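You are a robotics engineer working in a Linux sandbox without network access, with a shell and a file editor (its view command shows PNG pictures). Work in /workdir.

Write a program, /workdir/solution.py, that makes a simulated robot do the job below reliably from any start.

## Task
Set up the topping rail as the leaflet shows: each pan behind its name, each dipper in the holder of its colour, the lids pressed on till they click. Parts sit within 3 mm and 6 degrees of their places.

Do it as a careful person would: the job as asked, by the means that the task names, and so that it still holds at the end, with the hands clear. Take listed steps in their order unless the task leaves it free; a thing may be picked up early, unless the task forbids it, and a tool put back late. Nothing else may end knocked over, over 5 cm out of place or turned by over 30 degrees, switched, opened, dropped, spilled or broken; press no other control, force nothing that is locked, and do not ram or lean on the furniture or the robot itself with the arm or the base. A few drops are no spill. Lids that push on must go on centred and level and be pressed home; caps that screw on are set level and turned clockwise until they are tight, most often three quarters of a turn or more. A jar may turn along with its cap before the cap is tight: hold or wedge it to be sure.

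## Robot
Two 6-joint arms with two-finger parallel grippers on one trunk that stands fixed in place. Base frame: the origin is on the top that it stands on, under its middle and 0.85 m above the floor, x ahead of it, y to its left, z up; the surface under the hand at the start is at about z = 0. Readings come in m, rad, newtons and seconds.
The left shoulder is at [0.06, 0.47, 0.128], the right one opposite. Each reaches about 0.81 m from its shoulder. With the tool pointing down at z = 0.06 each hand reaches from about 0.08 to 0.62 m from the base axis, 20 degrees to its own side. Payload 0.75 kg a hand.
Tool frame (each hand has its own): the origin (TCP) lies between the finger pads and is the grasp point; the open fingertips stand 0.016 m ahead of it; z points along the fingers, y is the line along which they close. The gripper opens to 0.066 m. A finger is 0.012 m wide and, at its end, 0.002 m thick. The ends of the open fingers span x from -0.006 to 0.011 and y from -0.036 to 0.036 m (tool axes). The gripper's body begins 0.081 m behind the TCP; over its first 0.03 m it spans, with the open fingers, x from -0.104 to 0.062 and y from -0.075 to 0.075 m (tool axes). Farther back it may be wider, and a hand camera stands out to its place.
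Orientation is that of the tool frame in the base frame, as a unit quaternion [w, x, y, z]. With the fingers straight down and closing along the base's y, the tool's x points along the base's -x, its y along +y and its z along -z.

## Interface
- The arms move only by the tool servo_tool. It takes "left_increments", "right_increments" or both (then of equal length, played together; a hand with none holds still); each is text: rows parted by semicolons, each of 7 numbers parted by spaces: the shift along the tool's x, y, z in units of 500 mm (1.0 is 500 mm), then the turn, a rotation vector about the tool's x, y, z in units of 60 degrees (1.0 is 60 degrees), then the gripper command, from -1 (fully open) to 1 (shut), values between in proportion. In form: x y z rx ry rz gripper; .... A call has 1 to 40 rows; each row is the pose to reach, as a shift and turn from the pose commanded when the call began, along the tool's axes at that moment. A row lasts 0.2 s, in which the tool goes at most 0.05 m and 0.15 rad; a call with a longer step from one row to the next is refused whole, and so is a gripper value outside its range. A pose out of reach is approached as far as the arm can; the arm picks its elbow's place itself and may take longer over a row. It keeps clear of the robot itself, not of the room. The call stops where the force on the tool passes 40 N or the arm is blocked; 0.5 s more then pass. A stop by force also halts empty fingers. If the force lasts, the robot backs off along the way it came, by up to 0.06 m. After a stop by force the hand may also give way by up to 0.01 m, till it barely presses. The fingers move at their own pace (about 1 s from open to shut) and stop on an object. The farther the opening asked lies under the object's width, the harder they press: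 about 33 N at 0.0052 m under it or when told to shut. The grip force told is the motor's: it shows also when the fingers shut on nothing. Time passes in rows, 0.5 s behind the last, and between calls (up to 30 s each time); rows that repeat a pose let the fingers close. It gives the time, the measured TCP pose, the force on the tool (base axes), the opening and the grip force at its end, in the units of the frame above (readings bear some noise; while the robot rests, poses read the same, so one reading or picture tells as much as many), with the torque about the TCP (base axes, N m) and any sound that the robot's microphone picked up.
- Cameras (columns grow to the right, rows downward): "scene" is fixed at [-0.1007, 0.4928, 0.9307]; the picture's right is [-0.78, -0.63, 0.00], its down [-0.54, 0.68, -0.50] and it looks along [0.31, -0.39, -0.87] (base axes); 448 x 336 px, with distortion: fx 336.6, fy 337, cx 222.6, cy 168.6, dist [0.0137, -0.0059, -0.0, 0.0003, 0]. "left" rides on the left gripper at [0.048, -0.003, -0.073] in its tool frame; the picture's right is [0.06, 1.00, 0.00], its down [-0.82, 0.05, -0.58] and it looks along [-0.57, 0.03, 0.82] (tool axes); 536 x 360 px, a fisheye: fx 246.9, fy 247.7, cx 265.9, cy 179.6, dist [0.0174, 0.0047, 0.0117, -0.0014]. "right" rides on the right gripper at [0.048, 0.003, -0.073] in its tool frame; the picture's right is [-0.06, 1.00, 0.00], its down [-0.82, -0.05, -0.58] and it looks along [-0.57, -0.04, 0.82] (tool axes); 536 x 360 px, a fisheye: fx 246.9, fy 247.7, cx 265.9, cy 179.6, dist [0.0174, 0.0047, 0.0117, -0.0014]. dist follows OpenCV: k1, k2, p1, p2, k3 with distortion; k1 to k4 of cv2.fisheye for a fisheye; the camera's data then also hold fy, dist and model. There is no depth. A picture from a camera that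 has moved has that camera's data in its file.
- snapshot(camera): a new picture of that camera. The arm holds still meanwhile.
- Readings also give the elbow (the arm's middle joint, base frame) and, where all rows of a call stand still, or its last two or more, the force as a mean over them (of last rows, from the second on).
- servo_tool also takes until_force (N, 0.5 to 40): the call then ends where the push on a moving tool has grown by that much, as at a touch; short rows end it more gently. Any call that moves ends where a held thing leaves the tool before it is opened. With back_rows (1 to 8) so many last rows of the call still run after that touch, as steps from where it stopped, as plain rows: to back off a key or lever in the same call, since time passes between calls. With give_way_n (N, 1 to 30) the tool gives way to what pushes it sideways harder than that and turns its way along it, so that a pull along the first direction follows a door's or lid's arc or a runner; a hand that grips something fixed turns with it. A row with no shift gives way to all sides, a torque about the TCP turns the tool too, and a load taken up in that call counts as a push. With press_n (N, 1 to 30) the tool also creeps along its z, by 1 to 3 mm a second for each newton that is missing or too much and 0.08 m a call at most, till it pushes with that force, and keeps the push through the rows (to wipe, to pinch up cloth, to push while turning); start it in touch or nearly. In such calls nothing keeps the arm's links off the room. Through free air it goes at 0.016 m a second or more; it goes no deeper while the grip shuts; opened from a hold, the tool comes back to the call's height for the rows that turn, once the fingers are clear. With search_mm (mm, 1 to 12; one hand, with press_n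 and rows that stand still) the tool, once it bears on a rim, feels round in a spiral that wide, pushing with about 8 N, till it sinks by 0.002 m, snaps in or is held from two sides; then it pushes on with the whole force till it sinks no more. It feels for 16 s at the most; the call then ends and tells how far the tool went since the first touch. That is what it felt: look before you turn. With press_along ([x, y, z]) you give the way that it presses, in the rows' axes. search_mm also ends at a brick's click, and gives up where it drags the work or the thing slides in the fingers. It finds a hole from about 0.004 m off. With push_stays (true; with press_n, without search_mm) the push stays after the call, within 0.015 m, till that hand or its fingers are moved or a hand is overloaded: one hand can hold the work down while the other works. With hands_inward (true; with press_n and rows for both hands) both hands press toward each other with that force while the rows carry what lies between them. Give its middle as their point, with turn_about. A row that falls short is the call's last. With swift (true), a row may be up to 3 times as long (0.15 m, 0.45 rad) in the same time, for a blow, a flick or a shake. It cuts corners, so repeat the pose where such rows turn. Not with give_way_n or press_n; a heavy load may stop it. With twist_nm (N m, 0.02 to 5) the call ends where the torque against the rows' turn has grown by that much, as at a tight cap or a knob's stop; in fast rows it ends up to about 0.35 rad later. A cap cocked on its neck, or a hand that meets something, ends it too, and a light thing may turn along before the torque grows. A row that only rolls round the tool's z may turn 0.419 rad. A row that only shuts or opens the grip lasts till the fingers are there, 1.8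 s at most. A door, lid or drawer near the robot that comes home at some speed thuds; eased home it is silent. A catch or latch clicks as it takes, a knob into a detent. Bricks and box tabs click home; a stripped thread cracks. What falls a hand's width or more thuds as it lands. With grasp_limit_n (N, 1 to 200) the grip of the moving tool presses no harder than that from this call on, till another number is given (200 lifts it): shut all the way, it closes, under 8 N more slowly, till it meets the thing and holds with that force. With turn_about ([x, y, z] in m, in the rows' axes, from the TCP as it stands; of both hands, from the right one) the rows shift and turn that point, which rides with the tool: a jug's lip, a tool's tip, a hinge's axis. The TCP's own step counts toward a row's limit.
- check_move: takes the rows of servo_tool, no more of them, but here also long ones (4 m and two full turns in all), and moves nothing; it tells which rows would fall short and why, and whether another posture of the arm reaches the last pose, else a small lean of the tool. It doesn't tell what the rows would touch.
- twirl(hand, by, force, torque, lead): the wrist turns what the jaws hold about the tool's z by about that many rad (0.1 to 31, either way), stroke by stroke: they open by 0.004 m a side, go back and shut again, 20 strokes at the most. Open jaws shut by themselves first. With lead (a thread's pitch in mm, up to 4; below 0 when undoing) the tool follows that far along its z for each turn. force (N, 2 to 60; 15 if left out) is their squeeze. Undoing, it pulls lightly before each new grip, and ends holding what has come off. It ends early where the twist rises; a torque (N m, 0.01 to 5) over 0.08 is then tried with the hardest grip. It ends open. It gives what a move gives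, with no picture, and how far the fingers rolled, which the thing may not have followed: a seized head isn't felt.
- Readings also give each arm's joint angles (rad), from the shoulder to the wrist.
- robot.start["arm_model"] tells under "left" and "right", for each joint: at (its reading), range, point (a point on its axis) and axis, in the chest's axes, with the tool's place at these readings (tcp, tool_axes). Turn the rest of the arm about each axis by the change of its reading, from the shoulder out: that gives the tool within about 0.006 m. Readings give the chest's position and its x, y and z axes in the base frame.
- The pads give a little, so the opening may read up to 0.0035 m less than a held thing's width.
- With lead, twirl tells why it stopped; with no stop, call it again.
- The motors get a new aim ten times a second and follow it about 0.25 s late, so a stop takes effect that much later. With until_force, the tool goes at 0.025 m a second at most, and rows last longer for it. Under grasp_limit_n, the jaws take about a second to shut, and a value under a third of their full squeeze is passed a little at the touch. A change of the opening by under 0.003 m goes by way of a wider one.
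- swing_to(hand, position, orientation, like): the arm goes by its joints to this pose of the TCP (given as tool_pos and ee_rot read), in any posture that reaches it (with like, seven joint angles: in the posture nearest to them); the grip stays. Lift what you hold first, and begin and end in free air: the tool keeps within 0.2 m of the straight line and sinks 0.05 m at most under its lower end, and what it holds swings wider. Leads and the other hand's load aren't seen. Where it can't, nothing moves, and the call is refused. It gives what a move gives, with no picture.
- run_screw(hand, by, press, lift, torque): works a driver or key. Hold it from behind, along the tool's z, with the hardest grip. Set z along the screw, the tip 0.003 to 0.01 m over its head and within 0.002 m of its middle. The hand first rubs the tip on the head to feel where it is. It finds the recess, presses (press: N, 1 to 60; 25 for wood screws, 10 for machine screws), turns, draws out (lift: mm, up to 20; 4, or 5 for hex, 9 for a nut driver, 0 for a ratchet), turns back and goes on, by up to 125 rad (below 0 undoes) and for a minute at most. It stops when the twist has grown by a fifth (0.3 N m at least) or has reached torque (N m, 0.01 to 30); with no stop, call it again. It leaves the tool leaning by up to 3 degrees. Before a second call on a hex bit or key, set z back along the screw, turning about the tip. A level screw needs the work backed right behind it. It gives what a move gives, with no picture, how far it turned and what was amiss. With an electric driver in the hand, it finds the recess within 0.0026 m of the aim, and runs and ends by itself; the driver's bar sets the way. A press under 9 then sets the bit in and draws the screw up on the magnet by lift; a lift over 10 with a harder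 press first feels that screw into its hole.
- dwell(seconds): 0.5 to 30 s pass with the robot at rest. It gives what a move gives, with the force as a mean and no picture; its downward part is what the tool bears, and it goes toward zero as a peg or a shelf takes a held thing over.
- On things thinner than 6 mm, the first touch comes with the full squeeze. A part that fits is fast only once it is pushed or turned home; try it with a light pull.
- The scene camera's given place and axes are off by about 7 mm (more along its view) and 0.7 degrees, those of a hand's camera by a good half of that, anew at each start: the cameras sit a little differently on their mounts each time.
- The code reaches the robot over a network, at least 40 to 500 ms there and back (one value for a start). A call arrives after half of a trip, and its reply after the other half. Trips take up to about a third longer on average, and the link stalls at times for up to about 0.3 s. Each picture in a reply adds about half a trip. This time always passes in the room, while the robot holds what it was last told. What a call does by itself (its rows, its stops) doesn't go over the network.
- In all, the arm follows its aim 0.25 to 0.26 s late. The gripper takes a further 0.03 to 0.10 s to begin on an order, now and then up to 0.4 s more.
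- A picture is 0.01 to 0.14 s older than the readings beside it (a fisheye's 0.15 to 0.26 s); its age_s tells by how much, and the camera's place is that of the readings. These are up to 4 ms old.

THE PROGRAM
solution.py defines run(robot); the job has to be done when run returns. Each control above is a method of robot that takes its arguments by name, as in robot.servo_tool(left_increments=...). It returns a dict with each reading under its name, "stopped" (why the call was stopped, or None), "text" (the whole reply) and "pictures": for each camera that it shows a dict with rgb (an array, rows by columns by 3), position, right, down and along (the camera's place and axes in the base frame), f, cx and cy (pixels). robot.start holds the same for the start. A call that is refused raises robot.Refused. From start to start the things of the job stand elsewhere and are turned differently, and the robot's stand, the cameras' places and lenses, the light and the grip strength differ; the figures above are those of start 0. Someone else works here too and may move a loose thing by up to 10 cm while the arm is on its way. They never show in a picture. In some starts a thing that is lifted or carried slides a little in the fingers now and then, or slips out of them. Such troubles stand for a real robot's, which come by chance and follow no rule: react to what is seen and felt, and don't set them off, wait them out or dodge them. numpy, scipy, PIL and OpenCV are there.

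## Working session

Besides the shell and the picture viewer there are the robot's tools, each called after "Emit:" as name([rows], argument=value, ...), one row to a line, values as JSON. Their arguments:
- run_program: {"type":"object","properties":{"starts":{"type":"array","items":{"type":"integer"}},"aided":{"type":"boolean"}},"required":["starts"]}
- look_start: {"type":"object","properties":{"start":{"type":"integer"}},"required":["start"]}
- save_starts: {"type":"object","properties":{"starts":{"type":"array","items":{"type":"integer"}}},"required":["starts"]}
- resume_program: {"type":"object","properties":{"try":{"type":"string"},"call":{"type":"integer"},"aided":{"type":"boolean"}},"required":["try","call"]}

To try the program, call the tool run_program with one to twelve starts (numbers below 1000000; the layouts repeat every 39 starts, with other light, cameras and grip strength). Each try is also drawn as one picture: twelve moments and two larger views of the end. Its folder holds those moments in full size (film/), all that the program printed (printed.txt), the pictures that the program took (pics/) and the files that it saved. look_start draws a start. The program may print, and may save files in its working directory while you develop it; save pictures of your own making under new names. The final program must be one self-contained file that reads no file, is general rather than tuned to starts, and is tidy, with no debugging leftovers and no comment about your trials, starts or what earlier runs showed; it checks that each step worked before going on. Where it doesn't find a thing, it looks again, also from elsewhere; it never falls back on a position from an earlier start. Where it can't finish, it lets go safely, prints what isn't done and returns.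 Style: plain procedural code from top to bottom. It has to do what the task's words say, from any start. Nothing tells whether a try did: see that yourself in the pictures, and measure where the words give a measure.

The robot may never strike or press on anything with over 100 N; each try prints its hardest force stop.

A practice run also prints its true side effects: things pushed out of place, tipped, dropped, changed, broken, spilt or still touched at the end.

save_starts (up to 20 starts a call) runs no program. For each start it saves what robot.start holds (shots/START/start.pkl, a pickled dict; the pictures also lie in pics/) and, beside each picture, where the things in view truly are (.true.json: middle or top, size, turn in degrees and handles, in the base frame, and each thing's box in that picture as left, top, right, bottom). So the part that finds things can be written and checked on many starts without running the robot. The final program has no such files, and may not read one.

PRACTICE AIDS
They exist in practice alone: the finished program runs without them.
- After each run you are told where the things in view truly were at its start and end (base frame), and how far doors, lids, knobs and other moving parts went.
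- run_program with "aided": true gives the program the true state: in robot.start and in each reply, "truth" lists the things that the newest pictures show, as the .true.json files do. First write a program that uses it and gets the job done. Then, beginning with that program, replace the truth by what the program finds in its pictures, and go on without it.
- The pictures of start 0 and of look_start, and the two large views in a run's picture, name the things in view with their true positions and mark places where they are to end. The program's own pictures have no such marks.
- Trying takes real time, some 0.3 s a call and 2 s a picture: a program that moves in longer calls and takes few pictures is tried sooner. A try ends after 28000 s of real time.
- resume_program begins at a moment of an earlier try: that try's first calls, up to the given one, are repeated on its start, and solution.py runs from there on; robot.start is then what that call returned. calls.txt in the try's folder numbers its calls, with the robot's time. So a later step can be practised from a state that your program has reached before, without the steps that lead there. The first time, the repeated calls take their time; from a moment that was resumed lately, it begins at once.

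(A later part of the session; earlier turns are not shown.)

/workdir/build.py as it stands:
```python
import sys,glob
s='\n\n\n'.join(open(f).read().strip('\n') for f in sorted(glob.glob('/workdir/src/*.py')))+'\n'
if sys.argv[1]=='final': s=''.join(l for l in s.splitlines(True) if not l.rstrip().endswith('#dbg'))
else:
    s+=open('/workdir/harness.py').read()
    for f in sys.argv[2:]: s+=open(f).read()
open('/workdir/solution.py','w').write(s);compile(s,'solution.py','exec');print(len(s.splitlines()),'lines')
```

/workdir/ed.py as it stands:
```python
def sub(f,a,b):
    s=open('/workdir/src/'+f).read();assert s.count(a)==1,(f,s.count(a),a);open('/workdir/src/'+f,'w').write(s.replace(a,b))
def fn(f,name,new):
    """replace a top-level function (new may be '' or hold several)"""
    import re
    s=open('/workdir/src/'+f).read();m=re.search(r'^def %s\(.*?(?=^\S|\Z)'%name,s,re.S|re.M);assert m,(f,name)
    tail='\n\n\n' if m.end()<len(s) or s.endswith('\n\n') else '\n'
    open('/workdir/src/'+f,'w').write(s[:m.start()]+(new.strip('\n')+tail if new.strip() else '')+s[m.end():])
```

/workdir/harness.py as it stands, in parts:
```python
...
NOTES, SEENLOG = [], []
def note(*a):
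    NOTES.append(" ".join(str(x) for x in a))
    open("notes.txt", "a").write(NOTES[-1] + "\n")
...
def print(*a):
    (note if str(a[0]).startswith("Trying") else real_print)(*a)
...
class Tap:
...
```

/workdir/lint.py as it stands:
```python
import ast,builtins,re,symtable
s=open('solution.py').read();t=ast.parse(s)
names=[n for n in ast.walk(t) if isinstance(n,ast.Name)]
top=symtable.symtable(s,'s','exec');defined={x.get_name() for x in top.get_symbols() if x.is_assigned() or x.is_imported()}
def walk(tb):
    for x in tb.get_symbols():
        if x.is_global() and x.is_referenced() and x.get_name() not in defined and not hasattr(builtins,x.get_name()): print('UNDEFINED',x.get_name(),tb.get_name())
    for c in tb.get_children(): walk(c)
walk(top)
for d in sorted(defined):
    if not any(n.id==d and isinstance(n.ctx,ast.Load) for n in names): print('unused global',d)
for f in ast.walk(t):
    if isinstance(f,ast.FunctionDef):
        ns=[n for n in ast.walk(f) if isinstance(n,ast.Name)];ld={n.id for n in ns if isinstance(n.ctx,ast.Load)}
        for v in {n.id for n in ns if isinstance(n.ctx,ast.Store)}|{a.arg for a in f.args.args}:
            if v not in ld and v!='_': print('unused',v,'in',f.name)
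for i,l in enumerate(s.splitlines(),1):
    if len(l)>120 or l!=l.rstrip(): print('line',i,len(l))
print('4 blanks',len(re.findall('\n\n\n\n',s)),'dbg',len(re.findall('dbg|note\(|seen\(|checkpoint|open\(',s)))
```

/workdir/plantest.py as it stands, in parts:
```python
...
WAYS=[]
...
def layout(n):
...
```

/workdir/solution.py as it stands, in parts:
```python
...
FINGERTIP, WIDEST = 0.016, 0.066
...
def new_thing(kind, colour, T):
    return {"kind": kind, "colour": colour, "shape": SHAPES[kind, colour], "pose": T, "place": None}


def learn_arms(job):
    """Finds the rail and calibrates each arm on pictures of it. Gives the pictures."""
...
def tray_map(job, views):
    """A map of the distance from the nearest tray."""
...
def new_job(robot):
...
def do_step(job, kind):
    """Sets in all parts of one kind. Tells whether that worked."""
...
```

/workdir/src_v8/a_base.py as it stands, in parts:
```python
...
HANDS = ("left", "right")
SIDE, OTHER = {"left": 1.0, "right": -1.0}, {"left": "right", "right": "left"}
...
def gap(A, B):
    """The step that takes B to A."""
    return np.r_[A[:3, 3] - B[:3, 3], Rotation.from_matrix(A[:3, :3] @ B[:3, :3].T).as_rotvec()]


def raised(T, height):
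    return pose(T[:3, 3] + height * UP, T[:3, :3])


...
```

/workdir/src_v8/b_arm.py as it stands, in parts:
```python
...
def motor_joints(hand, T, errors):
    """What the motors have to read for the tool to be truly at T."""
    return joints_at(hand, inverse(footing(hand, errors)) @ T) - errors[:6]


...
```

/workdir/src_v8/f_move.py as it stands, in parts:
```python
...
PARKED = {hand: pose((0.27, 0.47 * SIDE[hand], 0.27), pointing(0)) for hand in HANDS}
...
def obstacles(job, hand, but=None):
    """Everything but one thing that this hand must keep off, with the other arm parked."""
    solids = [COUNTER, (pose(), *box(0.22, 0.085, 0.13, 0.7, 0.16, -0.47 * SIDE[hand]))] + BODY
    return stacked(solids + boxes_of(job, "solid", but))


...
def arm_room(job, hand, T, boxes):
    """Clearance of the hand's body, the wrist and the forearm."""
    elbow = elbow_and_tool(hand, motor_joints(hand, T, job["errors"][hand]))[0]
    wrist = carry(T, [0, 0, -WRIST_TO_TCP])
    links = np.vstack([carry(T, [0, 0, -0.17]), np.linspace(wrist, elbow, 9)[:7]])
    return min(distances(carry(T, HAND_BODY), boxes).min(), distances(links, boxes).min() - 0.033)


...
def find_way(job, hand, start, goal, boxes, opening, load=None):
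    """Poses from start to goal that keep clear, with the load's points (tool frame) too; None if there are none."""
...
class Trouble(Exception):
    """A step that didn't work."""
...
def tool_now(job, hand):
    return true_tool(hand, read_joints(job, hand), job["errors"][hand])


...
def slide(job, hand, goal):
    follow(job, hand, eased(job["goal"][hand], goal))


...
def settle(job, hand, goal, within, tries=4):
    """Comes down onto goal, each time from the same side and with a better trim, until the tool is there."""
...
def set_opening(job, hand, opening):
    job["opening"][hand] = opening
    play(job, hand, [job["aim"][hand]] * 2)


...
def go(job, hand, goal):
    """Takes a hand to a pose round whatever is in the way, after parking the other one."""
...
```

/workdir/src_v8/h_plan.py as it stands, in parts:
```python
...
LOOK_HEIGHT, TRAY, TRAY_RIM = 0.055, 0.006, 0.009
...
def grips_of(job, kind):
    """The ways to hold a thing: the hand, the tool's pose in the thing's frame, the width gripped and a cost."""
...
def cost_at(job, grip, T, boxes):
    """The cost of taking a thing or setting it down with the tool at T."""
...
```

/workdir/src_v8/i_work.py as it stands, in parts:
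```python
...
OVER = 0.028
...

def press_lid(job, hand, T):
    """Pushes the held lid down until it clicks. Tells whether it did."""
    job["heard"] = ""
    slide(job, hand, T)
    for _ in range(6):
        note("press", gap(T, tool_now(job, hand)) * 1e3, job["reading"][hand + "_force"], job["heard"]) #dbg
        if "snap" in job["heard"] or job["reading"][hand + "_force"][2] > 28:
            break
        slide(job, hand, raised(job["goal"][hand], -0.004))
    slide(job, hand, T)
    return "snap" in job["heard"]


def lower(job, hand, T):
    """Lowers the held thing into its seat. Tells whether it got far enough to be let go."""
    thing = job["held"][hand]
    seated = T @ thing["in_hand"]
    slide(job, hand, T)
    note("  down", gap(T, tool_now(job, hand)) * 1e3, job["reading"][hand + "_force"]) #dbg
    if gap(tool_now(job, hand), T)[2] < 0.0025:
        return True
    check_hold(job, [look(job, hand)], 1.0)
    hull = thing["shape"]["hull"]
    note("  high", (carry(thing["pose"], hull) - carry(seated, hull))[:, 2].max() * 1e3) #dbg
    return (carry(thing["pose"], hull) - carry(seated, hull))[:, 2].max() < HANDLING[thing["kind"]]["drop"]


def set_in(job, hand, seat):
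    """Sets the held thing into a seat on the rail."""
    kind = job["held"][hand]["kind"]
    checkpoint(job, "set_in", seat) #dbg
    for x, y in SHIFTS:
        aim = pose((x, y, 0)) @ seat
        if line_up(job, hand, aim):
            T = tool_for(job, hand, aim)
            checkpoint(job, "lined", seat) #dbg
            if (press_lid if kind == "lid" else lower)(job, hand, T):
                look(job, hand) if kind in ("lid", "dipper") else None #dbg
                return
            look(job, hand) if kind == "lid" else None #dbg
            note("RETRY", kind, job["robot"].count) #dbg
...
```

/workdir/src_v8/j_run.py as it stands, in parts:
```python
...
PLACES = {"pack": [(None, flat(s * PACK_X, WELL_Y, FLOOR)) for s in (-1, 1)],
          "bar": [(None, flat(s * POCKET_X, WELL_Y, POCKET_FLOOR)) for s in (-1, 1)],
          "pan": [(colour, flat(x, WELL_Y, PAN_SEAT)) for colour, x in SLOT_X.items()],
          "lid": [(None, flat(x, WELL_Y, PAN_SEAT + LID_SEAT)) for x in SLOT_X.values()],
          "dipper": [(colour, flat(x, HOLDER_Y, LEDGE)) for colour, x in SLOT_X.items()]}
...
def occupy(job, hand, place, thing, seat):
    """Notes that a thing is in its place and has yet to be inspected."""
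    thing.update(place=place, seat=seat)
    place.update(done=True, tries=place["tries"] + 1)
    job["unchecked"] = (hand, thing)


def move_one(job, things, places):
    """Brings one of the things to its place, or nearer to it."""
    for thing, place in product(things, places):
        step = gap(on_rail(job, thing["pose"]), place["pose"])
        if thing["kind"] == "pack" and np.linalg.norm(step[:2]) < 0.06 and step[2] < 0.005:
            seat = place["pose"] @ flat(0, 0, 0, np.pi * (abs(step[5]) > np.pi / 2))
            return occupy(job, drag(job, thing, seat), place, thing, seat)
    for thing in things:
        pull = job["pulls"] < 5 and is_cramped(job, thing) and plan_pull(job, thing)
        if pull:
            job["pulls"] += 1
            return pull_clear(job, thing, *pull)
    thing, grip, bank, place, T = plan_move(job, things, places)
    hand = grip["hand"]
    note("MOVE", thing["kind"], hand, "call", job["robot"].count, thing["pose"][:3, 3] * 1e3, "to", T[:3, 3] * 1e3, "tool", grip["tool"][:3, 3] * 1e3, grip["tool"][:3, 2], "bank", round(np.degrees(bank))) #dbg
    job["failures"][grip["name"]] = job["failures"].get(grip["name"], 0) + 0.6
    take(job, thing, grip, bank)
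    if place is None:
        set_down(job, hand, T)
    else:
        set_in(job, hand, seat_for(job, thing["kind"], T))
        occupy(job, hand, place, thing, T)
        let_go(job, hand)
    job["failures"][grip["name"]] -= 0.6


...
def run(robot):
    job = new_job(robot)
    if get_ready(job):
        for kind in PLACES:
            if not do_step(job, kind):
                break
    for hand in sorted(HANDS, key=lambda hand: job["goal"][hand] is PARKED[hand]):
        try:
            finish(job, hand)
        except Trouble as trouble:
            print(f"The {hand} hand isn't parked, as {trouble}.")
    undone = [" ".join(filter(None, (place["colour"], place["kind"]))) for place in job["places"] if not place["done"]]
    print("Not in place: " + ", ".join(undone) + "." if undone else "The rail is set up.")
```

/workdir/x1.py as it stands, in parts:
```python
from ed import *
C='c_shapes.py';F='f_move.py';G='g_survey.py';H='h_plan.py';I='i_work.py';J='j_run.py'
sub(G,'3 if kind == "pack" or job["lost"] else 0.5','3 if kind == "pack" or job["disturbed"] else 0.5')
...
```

```bash
cd /workdir; export OMP_NUM_THREADS=1 OPENBLAS_NUM_THREADS=1; cat > /tmp/e.py <<'EOF'
from ed import *
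fn('i_work.py','press_lid','''
def press_lid(job, hand, T):
    """Pushes the held lid down until it clicks. Tells whether it did."""
    clicks = job["heard"].count("snap")
    slide(job, hand, T)
    for _ in range(6):
        note("press", gap(T, tool_now(job, hand)) * 1e3, job["reading"][hand + "_force"], job["heard"]) #dbg
        if job["heard"].count("snap") > clicks or job["reading"][hand + "_force"][2] > 28:
            break
        slide(job, hand, raised(job["goal"][hand], -0.004))
    slide(job, hand, T)
    return job["heard"].count("snap") > clicks


def unsure_lids(job):
    """The lids on the pans that haven't been pressed home since they were let go, or since something popped open."""
    return [thing for thing in job["things"]
            if thing["kind"] == "lid" and thing["place"] and thing["pops"] != job["heard"].count("pop")]


def press_home(job, lid):
    """Presses a lid down with the open fingertips, which unlike a grip can't work it loose again."""
    seat, boxes = job["rail"]["pose"] @ lid["seat"], {hand: obstacles(job, hand, lid) for hand in HANDS}
    cost, grip = min(((cost_at(job, grip, seat @ grip["tool"], boxes) + grip["cost"], grip)
                      for grip in grips_of(job, "lid")), key=lambda entry: entry[0])
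    if cost == np.inf:
        raise Trouble("no hand gets at the lid")
    hand, T = grip["hand"], seat @ grip["tool"]
    note("PRESS HOME", hand, job["robot"].count, cost, grip["name"]) #dbg
    job["failures"][grip["name"]] = job["failures"].get(grip["name"], 0) + 0.6
    go(job, hand, raised(T, LOOK_HEIGHT))
    set_opening(job, hand, grip["open"])
    settle(job, hand, raised(T, OVER), 0.002)
    for depth in np.arange(0.004, 0.019, 0.002):
        slide(job, hand, raised(T, -depth))
        note("  home", depth * 1e3, gap(T, tool_now(job, hand)) * 1e3, job["reading"][hand + "_force"], job["heard"]) #dbg
        if job["reading"][hand + "_force"][2] > 16:
            break
    else:
        job["unchecked"] = (hand, lid)
    lid["pops"] = job["heard"].count("pop")
    slide(job, hand, raised(T, LOOK_HEIGHT))
    job["failures"][grip["name"]] -= 0.6
''')
sub('j_run.py','thing.update(place=place, seat=seat)','thing.update(place=place, seat=seat, pops=None)')
sub('j_run.py','''                move_one(job, things, places)
            else:''','''                move_one(job, things, places)
            elif unsure_lids(job):
                press_home(job, unsure_lids(job)[0])
            else:''')
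sub('j_run.py','''    print("Not in place: " + ", ".join(undone) + "." if undone else "The rail is set up.")''',
'''    undone += ["lid (not pressed home)"] * len(unsure_lids(job))
    print("Not in place: " + ", ".join(undone) + "." if undone else "The rail is set up.")''')
EOF
PYTHONPATH=/workdir python /tmp/e.py; grep -n "def learn_arms" -A32 src/g_survey.py; grep -n "def new_thing" -A5 src/*.py
cat > y19.py <<'EOF'
from plantest import *
for n in range(39):
    job=layout(n);R=job['rail']['pose']
    for kind in ('pack','bar','pan','lid'):
        for t,(c,T) in zip([t for t in job['things'] if t['kind']==kind],PLACES[kind]): t['pose']=R@T
    o=[]
    for lid in [t for t in job['things'] if t['kind']=='lid']:
        boxes={h:obstacles(job,h,lid) for h in HANDS}
        c,g=min(((cost_at(job,g,lid['pose']@g['tool'],boxes)+g['cost'],g) for g in grips_of(job,'lid')),key=lambda e:e[0])
        h=g['hand'];T=lid['pose']@g['tool'];job['goal'][OTHER[h]]=PARKED[OTHER[h]]
        w=find_way(job,h,job['goal'][h],raised(T,LOOK_HEIGHT),obstacles(job,h),g['open']);job['goal'][h]=raised(T,LOOK_HEIGHT)
        o.append('%s%d/%d c%.1f room%.0f e%.2f%s'%(h[0],np.degrees(g['name'][4]),g['width']*1e3,c,arm_room(job,h,raised(T,-.005),boxes[h])*1e3,motor_joints(h,T,job['errors'][h])[2],'' if w else ' NOWAY'))
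    print(n,o,WAYS,flush=True);WAYS.clear()
EOF
timeout 300 python y19.py
```

```text
102:def learn_arms(job):
103-    """Finds the rail and calibrates each arm on pictures of it. Gives the pictures."""
104-    views, sightings, rail, covariance = [], [], None, None
105-    job.update(things=[], errors=dict.fromkeys(HANDS, np.zeros(17)))
106-    for hand in HANDS:
107-        start_afresh(job, hand)
108-    for hand in HANDS:
109-        good = []
110-        for attempt in range(5):
111-            middle = carry(rail["pose"], [0, 0, 0.04]) if rail else np.array([0.32, -0.04 + 0.04 * attempt, 0.04])
112-            for view in tour(job, hand, viewpoints(job, hand, middle, 5, (0.22, 0.33))):
113-                views.append(view)
114-                share = 0.0
115-                if any(sighting[0] == hand for sighting in sightings):
116-                    expected = inverse(view["camera"]) @ rail["pose"]
117-                    J = rail_slopes(hand, view["joints"], job["errors"][hand], expected)[1]
118-                    spread = 2 * J @ covariance @ J.T + 9 * SIGHTING_NOISE
119-                    T, information, share = fit([view], RAIL, rail["pose"], spread)
120-                if share < 0.6:
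121-                    T, information, share = rail_by_rings(view)
122-                note("cal", hand, view["call"], share) #dbg
123-                if share >= 0.6:
124-                    if rail is None:
125-                        rail = new_thing("rail", None, flat(*T[:2, 3], 0, yaw_of(T)))
126-                        job["things"].append(rail)
127-                    sightings.append((hand, view["joints"], inverse(view["camera"]) @ T, information))
128-                    covariance, misfits = calibrate(job, rail, sightings)
129-                    good = [misfit < 25 for sighting, misfit in zip(sightings, misfits) if sighting[0] == hand]
130-            if sum(good) >= 9:
131-                break
132-        if sum(good) < max(5, 0.7 * len(good)):
133-            raise Trouble(f"the {hand} camera didn't find the rail in one place")
134-    note("misfits", misfits, "rail", rail["pose"][:2, 3], np.degrees(yaw_of(rail["pose"])), job["errors"]["left"] * 1e3, job["errors"]["right"] * 1e3) #dbg
src/g_survey.py:98:def new_thing(kind, colour, T):
src/g_survey.py-99-    return {"kind": kind, "colour": colour, "shape": SHAPES[kind, colour], "pose": T, "place": None}
src/g_survey.py-100-
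src/g_survey.py-101-
src/g_survey.py-102-def learn_arms(job):
src/g_survey.py-103-    """Finds the rail and calibrates each arm on pictures of it. Gives the pictures."""
0 ['l0/12 c0.0 room37 e1.45', 'l-12/12 c0.1 room37 e1.21', 'r0/38 c0.0 room37 e1.08'] []
1 ['r-24/12 c0.3 room37 e1.17', 'r-12/12 c0.1 room37 e1.24', 'l0/12 c0.0 room37 e1.17'] []
2 ['l0/12 c0.0 room37 e1.41', 'l-12/12 c0.1 room37 e1.17', 'r-12/12 c0.1 room37 e1.19'] []
3 ['r0/12 c0.0 room37 e1.97', 'r0/12 c0.0 room37 e1.66', 'r0/12 c0.0 room37 e1.24'] []
4 ['l0/12 c0.0 room37 e1.43', 'l-12/12 c0.1 room37 e1.18', 'r0/38 c0.1 room37 e1.06'] []
5 ['l0/12 c0.0 room37 e1.37', 'l-12/12 c0.1 room37 e1.19', 'r0/38 c0.0 room37 e1.08'] []
6 ['l0/12 c0.0 room37 e1.17', 'r-12/38 c0.2 room37 e1.03', 'r0/12 c0.0 room37 e1.22'] []
7 ['l0/38 c0.0 room37 e1.13', 'r0/12 c0.0 room37 e1.23', 'r0/12 c0.0 room37 e1.61'] []
8 ['r-12/12 c0.1 room37 e1.17', 'r0/12 c0.0 room37 e1.49', 'r0/12 c0.0 room37 e1.83'] []
9 ['r-12/38 c0.1 room37 e1.19', 'r0/12 c0.0 room37 e1.37', 'r0/12 c0.0 room37 e1.68'] []
10 ['l-12/38 c0.1 room37 e1.07', 'r-12/12 c0.1 room37 e1.25', 'r0/12 c0.0 room37 e1.44'] []
11 ['r0/12 c0.0 room37 e1.30', 'l0/12 c0.0 room37 e1.20', 'l0/12 c0.0 room37 e1.65'] []
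12 ['l-12/38 c0.1 room37 e1.16', 'r0/38 c0.0 room37 e1.16', 'r0/12 c0.0 room37 e1.56'] []
13 ['l-12/12 c0.1 room37 e1.18', 'r0/38 c0.0 room37 e1.12', 'r0/12 c0.0 room37 e1.51'] []
14 ['l-24/12 c0.3 room37 e1.16', 'r-12/38 c0.1 room37 e1.16', 'r0/12 c0.0 room37 e1.35'] []
15 ['l0/12 c0.0 room37 e1.40', 'l-12/38 c0.1 room37 e1.23', 'r-12/12 c0.1 room37 e1.23'] []
16 ['r0/38 c0.0 room37 e1.13', 'r0/12 c0.0 room37 e1.55', 'r0/12 c0.0 room37 e1.86'] []
17 ['l0/12 c0.0 room37 e1.47', 'l-12/12 c0.1 room37 e1.21', 'r0/38 c0.0 room37 e1.16'] []
18 ['l0/12 c0.0 room37 e1.34', 'l-12/38 c0.1 room37 e1.16', 'r0/38 c0.0 room37 e1.07'] []
19 ['r-24/12 c0.3 room37 e1.21', 'r-12/12 c0.1 room37 e1.30', 'r0/12 c0.0 room37 e1.27'] []
20 ['l0/12 c0.0 room37 e1.43', 'l-12/12 c0.1 room37 e1.19', 'r0/38 c0.0 room37 e1.07'] []
21 ['l0/12 c0.0 room37 e1.50', 'l0/38 c0.0 room37 e1.11', 'r0/38 c0.0 room37 e1.10'] []
22 ['l-12/38 c0.1 room37 e1.21', 'r0/38 c0.0 room37 e1.12', 'r0/12 c0.0 room37 e1.50'] []
23 ['l0/12 c0.0 room37 e1.55', 'l0/12 c0.0 room37 e1.17', 'r0/38 c0.0 room37 e1.10'] []
24 ['l-12/38 c0.1 room37 e1.14', 'r0/38 c0.0 room37 e1.08', 'r0/12 c0.0 room37 e1.46'] []
25 ['l-12/38 c0.1 room37 e1.22', 'r-12/12 c0.1 room37 e1.22', 'r0/12 c0.0 room37 e1.43'] []
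26 ['l-12/38 c0.1 room37 e1.22', 'r0/38 c0.0 room37 e1.10', 'r0/12 c0.0 room37 e1.45'] []
27 ['l0/38 c0.0 room37 e1.07', 'r-24/38 c0.3 room37 e1.18', 'r0/12 c0.0 room37 e1.16'] []
28 ['l0/12 c0.0 room37 e1.33', 'r0/12 c0.0 room37 e1.20', 'r0/12 c0.0 room37 e1.13'] []
29 ['l0/12 c0.0 room37 e1.31', 'l-12/38 c0.1 room37 e1.12', 'r-12/12 c0.1 room37 e1.19'] []
30 ['l0/12 c0.0 room37 e1.47', 'l0/38 c0.1 room37 e1.06', 'r-12/12 c0.1 room37 e1.16'] []
31 ['l0/38 c0.1 room37 e1.06', 'r-12/38 c0.1 room37 e1.04', 'r0/12 c0.0 room37 e1.25'] []
32 ['l0/12 c0.0 room37 e1.24', 'r-12/38 c0.1 room37 e1.24', 'r0/12 c0.0 room37 e1.41'] []
33 ['r0/38 c0.0 room37 e1.08', 'r0/12 c0.0 room37 e1.51', 'r0/12 c0.0 room37 e1.82'] []
34 ['l0/12 c0.0 room37 e1.34', 'l-12/38 c0.1 room37 e1.16', 'r-12/12 c0.1 room37 e1.24'] []
35 ['l0/12 c0.0 room37 e1.41', 'l-12/38 c0.1 room37 e1.23', 'r0/38 c0.0 room37 e1.07'] []
36 ['l0/12 c0.0 room37 e1.41', 'l-12/12 c0.1 room37 e1.21', 'r0/12 c0.0 room37 e1.17'] []
37 ['l0/38 c0.0 room37 e1.14', 'r0/12 c0.0 room37 e1.29', 'r0/12 c0.0 room37 e1.64'] []
38 ['l0/12 c0.0 room37 e1.22', 'l-12/38 c0.2 room37 e1.01', 'r0/12 c0.0 room37 e1.21'] []
```

```bash
cd /workdir; cmp solution.py final_v4.py && echo "solution is v4"; cat > probe3.py <<'EOF'

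def run(robot):
    tap = Tap(robot, 513); job = new_job(tap)
    job["reading"].update(tap.dwell(seconds=0.5))
    for h in HANDS: job["opening"][h] = WIDEST
    try:
        views = learn_arms(job)
        job["trays"] = tray_map(job, views)
        R = job["rail"]["pose"]
        for place in job["places"]:
            if place["kind"] != "dipper":
                t = new_thing(place["kind"], place["colour"], R @ place["pose"]); job["things"].append(t)
                t.update(place=place, seat=place["pose"], pops=None); place["done"] = True
        print("result", do_step(job, "lid"), job["heard"])
    except Exception:
        print(traceback.format_exc()[-600:])
    print("\n".join(n[:150] for n in NOTES if n.startswith(("PRESS", "  home", "TROUBLE", "STOP", "heard", "misfits"))))
EOF
python build.py dev probe3.py
```

```text
solution is v4
2215 lines
```

Emit:
resume_program(try="036_start233", call=513)

```text
start 233: the program ran to its end; ended at 1515 s after 86 calls; force stops 0; side effects: none; picture: runs/040_start233/film.png
truly, at the start (base frame, m): topping rail middle [0.35, 0.0, 0.043], turned -89.0 degrees; tapioca pan middle [0.41, 0.228, 0.033], turned -92.0 degrees; dipper middle [0.227, -0.234, 0.064], turned -79.0 degrees; mango jelly pan middle [0.265, 0.378, 0.033], turned -96.0 degrees; dipper middle [0.288, -0.223, 0.064], turned -79.0 degrees; red bean pan middle [0.419, 0.357, 0.033], turned -93.0 degrees; dipper middle [0.166, -0.246, 0.064], turned -79.0 degrees; ice pack middle [0.295, 0.241, 0.017], turned -94.0 degrees; support bar middle [0.127, -0.303, 0.007], turned -171.0 degrees; ice pack middle [0.144, 0.041, 0.011], turned -143.0 degrees; support bar middle [0.169, -0.05, 0.007], turned -103.0 degrees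; pan lid middle [0.397, -0.246, 0.02], turned -144.0 degrees; pan lid middle [0.403, -0.379, 0.02], turned -79.0 degrees; pan lid middle [0.249, -0.416, 0.02], turned -79.0 degrees; right topping tray middle [0.303, -0.325, 0.005], turned -79.0 degrees; left topping tray middle [0.335, 0.303, 0.005], turned -94.0 degrees
truly, at the end (base frame, m): topping rail middle [0.35, 0.0, 0.043], turned -89.0 degrees; tapioca pan middle [0.376, 0.089, 0.062], turned 90.0 degrees; dipper middle [0.227, -0.234, 0.064], turned -79.0 degrees; mango jelly pan middle [0.376, -0.001, 0.062], turned 91.0 degrees; dipper middle [0.288, -0.223, 0.064], turned -79.0 degrees; red bean pan middle [0.378, -0.091, 0.062], turned 91.0 degrees; dipper middle [0.166, -0.246, 0.064], turned -79.0 degrees; ice pack middle [0.377, 0.061, 0.017], turned -89.0 degrees; support bar middle [0.378, -0.045, 0.078], turned -89.0 degrees; ice pack middle [0.378, -0.064, 0.017], turned -89.0 degrees; support bar middle [0.377, 0.045, 0.078], turned -89.0 degrees; pan lid middle [0.376, -0.001, 0.096], turned 90.0 degrees; pan lid middle [0.378, -0.091, 0.096], turned 91.0 degrees; pan lid middle [0.376, 0.089, 0.096], turned -89.0 degrees; topping rail leaflet middle [0.645, -0.025, 0.133], turned -87.0 degrees; right topping tray middle [0.303, -0.325, 0.005], turned -79.0 degrees
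result True snap
misfits [ 4.9  0.6 17.3  5.3 14.5 14.1  2.9  1.9  9.3  0.9 11.3  3.9  1.2  1.4  3.9  3.3  8.4  3.1  1.1  3. ] rail [0.4 0. ] -89.72903471147394 [ -9.1
PRESS HOME left 564 0.0 ('lid', 'left', (0, 0, 0.012), -1.5707963267948966, np.float64(0.0))
  home 4.0 [-0.9 -1.1  2.4 -8.1  6.1  4.3] [4.6, -4.1, 12.6] 
  home 6.0 [-0.8 -1.1  2.4 -2.2  8.5  4. ] [4.0, -4.4, 13.5] 
  home 8.0 [-0.8 -1.1  2.4 -2.3 10.5  4. ] [-0.5, 0.1, 13.5] 
  home 10.0 [-0.8 -1.   2.4 -2.3 10.4  4. ] [1.0, -1.5, 18.0] 
PRESS HOME left 575 0.2614547375461166 ('lid', 'left', (0, 0, 0.012), 3.141592653589793, np.float64(-0.20943951023931956))
heard 581 snap
  home 4.0 [ 0.7 -1.5  3.2 -6.9  5.2 -1.8] [6.2, -7.8, 11.4] snap
  home 6.0 [ 0.7 -1.4  3.1 -4.2  8.5  0.5] [4.8, -5.1, 14.6] snap
  home 8.0 [ 0.6 -1.3  3.1  0.1 10.7  4.2] [3.7, -3.5, 15.9] snap
  home 10.0 [ 0.5 -1.2  3.1  1.3 12.7  8.2] [3.2, -2.2, 17.1] snap
PRESS HOME right 585 0.0 ('lid', 'right', (0, 0, 0.012), -1.5707963267948966, np.float64(0.0))
  home 4.0 [  0.4  -1.5  -2.5 -11.4  14.6  -7.7] [2.2, 2.9, 3.9] snap
  home 6.0 [  0.5  -1.8  -1.4 -11.4  14.6  -7.7] [1.1, 0.7, 3.9] snap
  home 8.0 [  0.3  -2.2   0.  -11.4  14.6  -7.6] [1.2, 2.3, 7.0] snap
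  home 10.0 [  0.3  -2.4   0.  -13.4  16.6  -7.6] [0.8, 1.2, 11.5] snap
  home 12.0 [  0.2  -2.6   0.1 -15.4  18.6  -7.6] [2.5, 2.2, 14.1] snap
  home 14.0 [  0.2  -2.6   0.1 -17.4  20.6  -7.6] [4.1, 4.5, 17.6] snap
```

```bash
cd /workdir; python build.py final; python lint.py 2>/dev/null; cp solution.py final_v5.py
```

```text
2096 lines
unused global run
4 blanks 0 dbg 0
```

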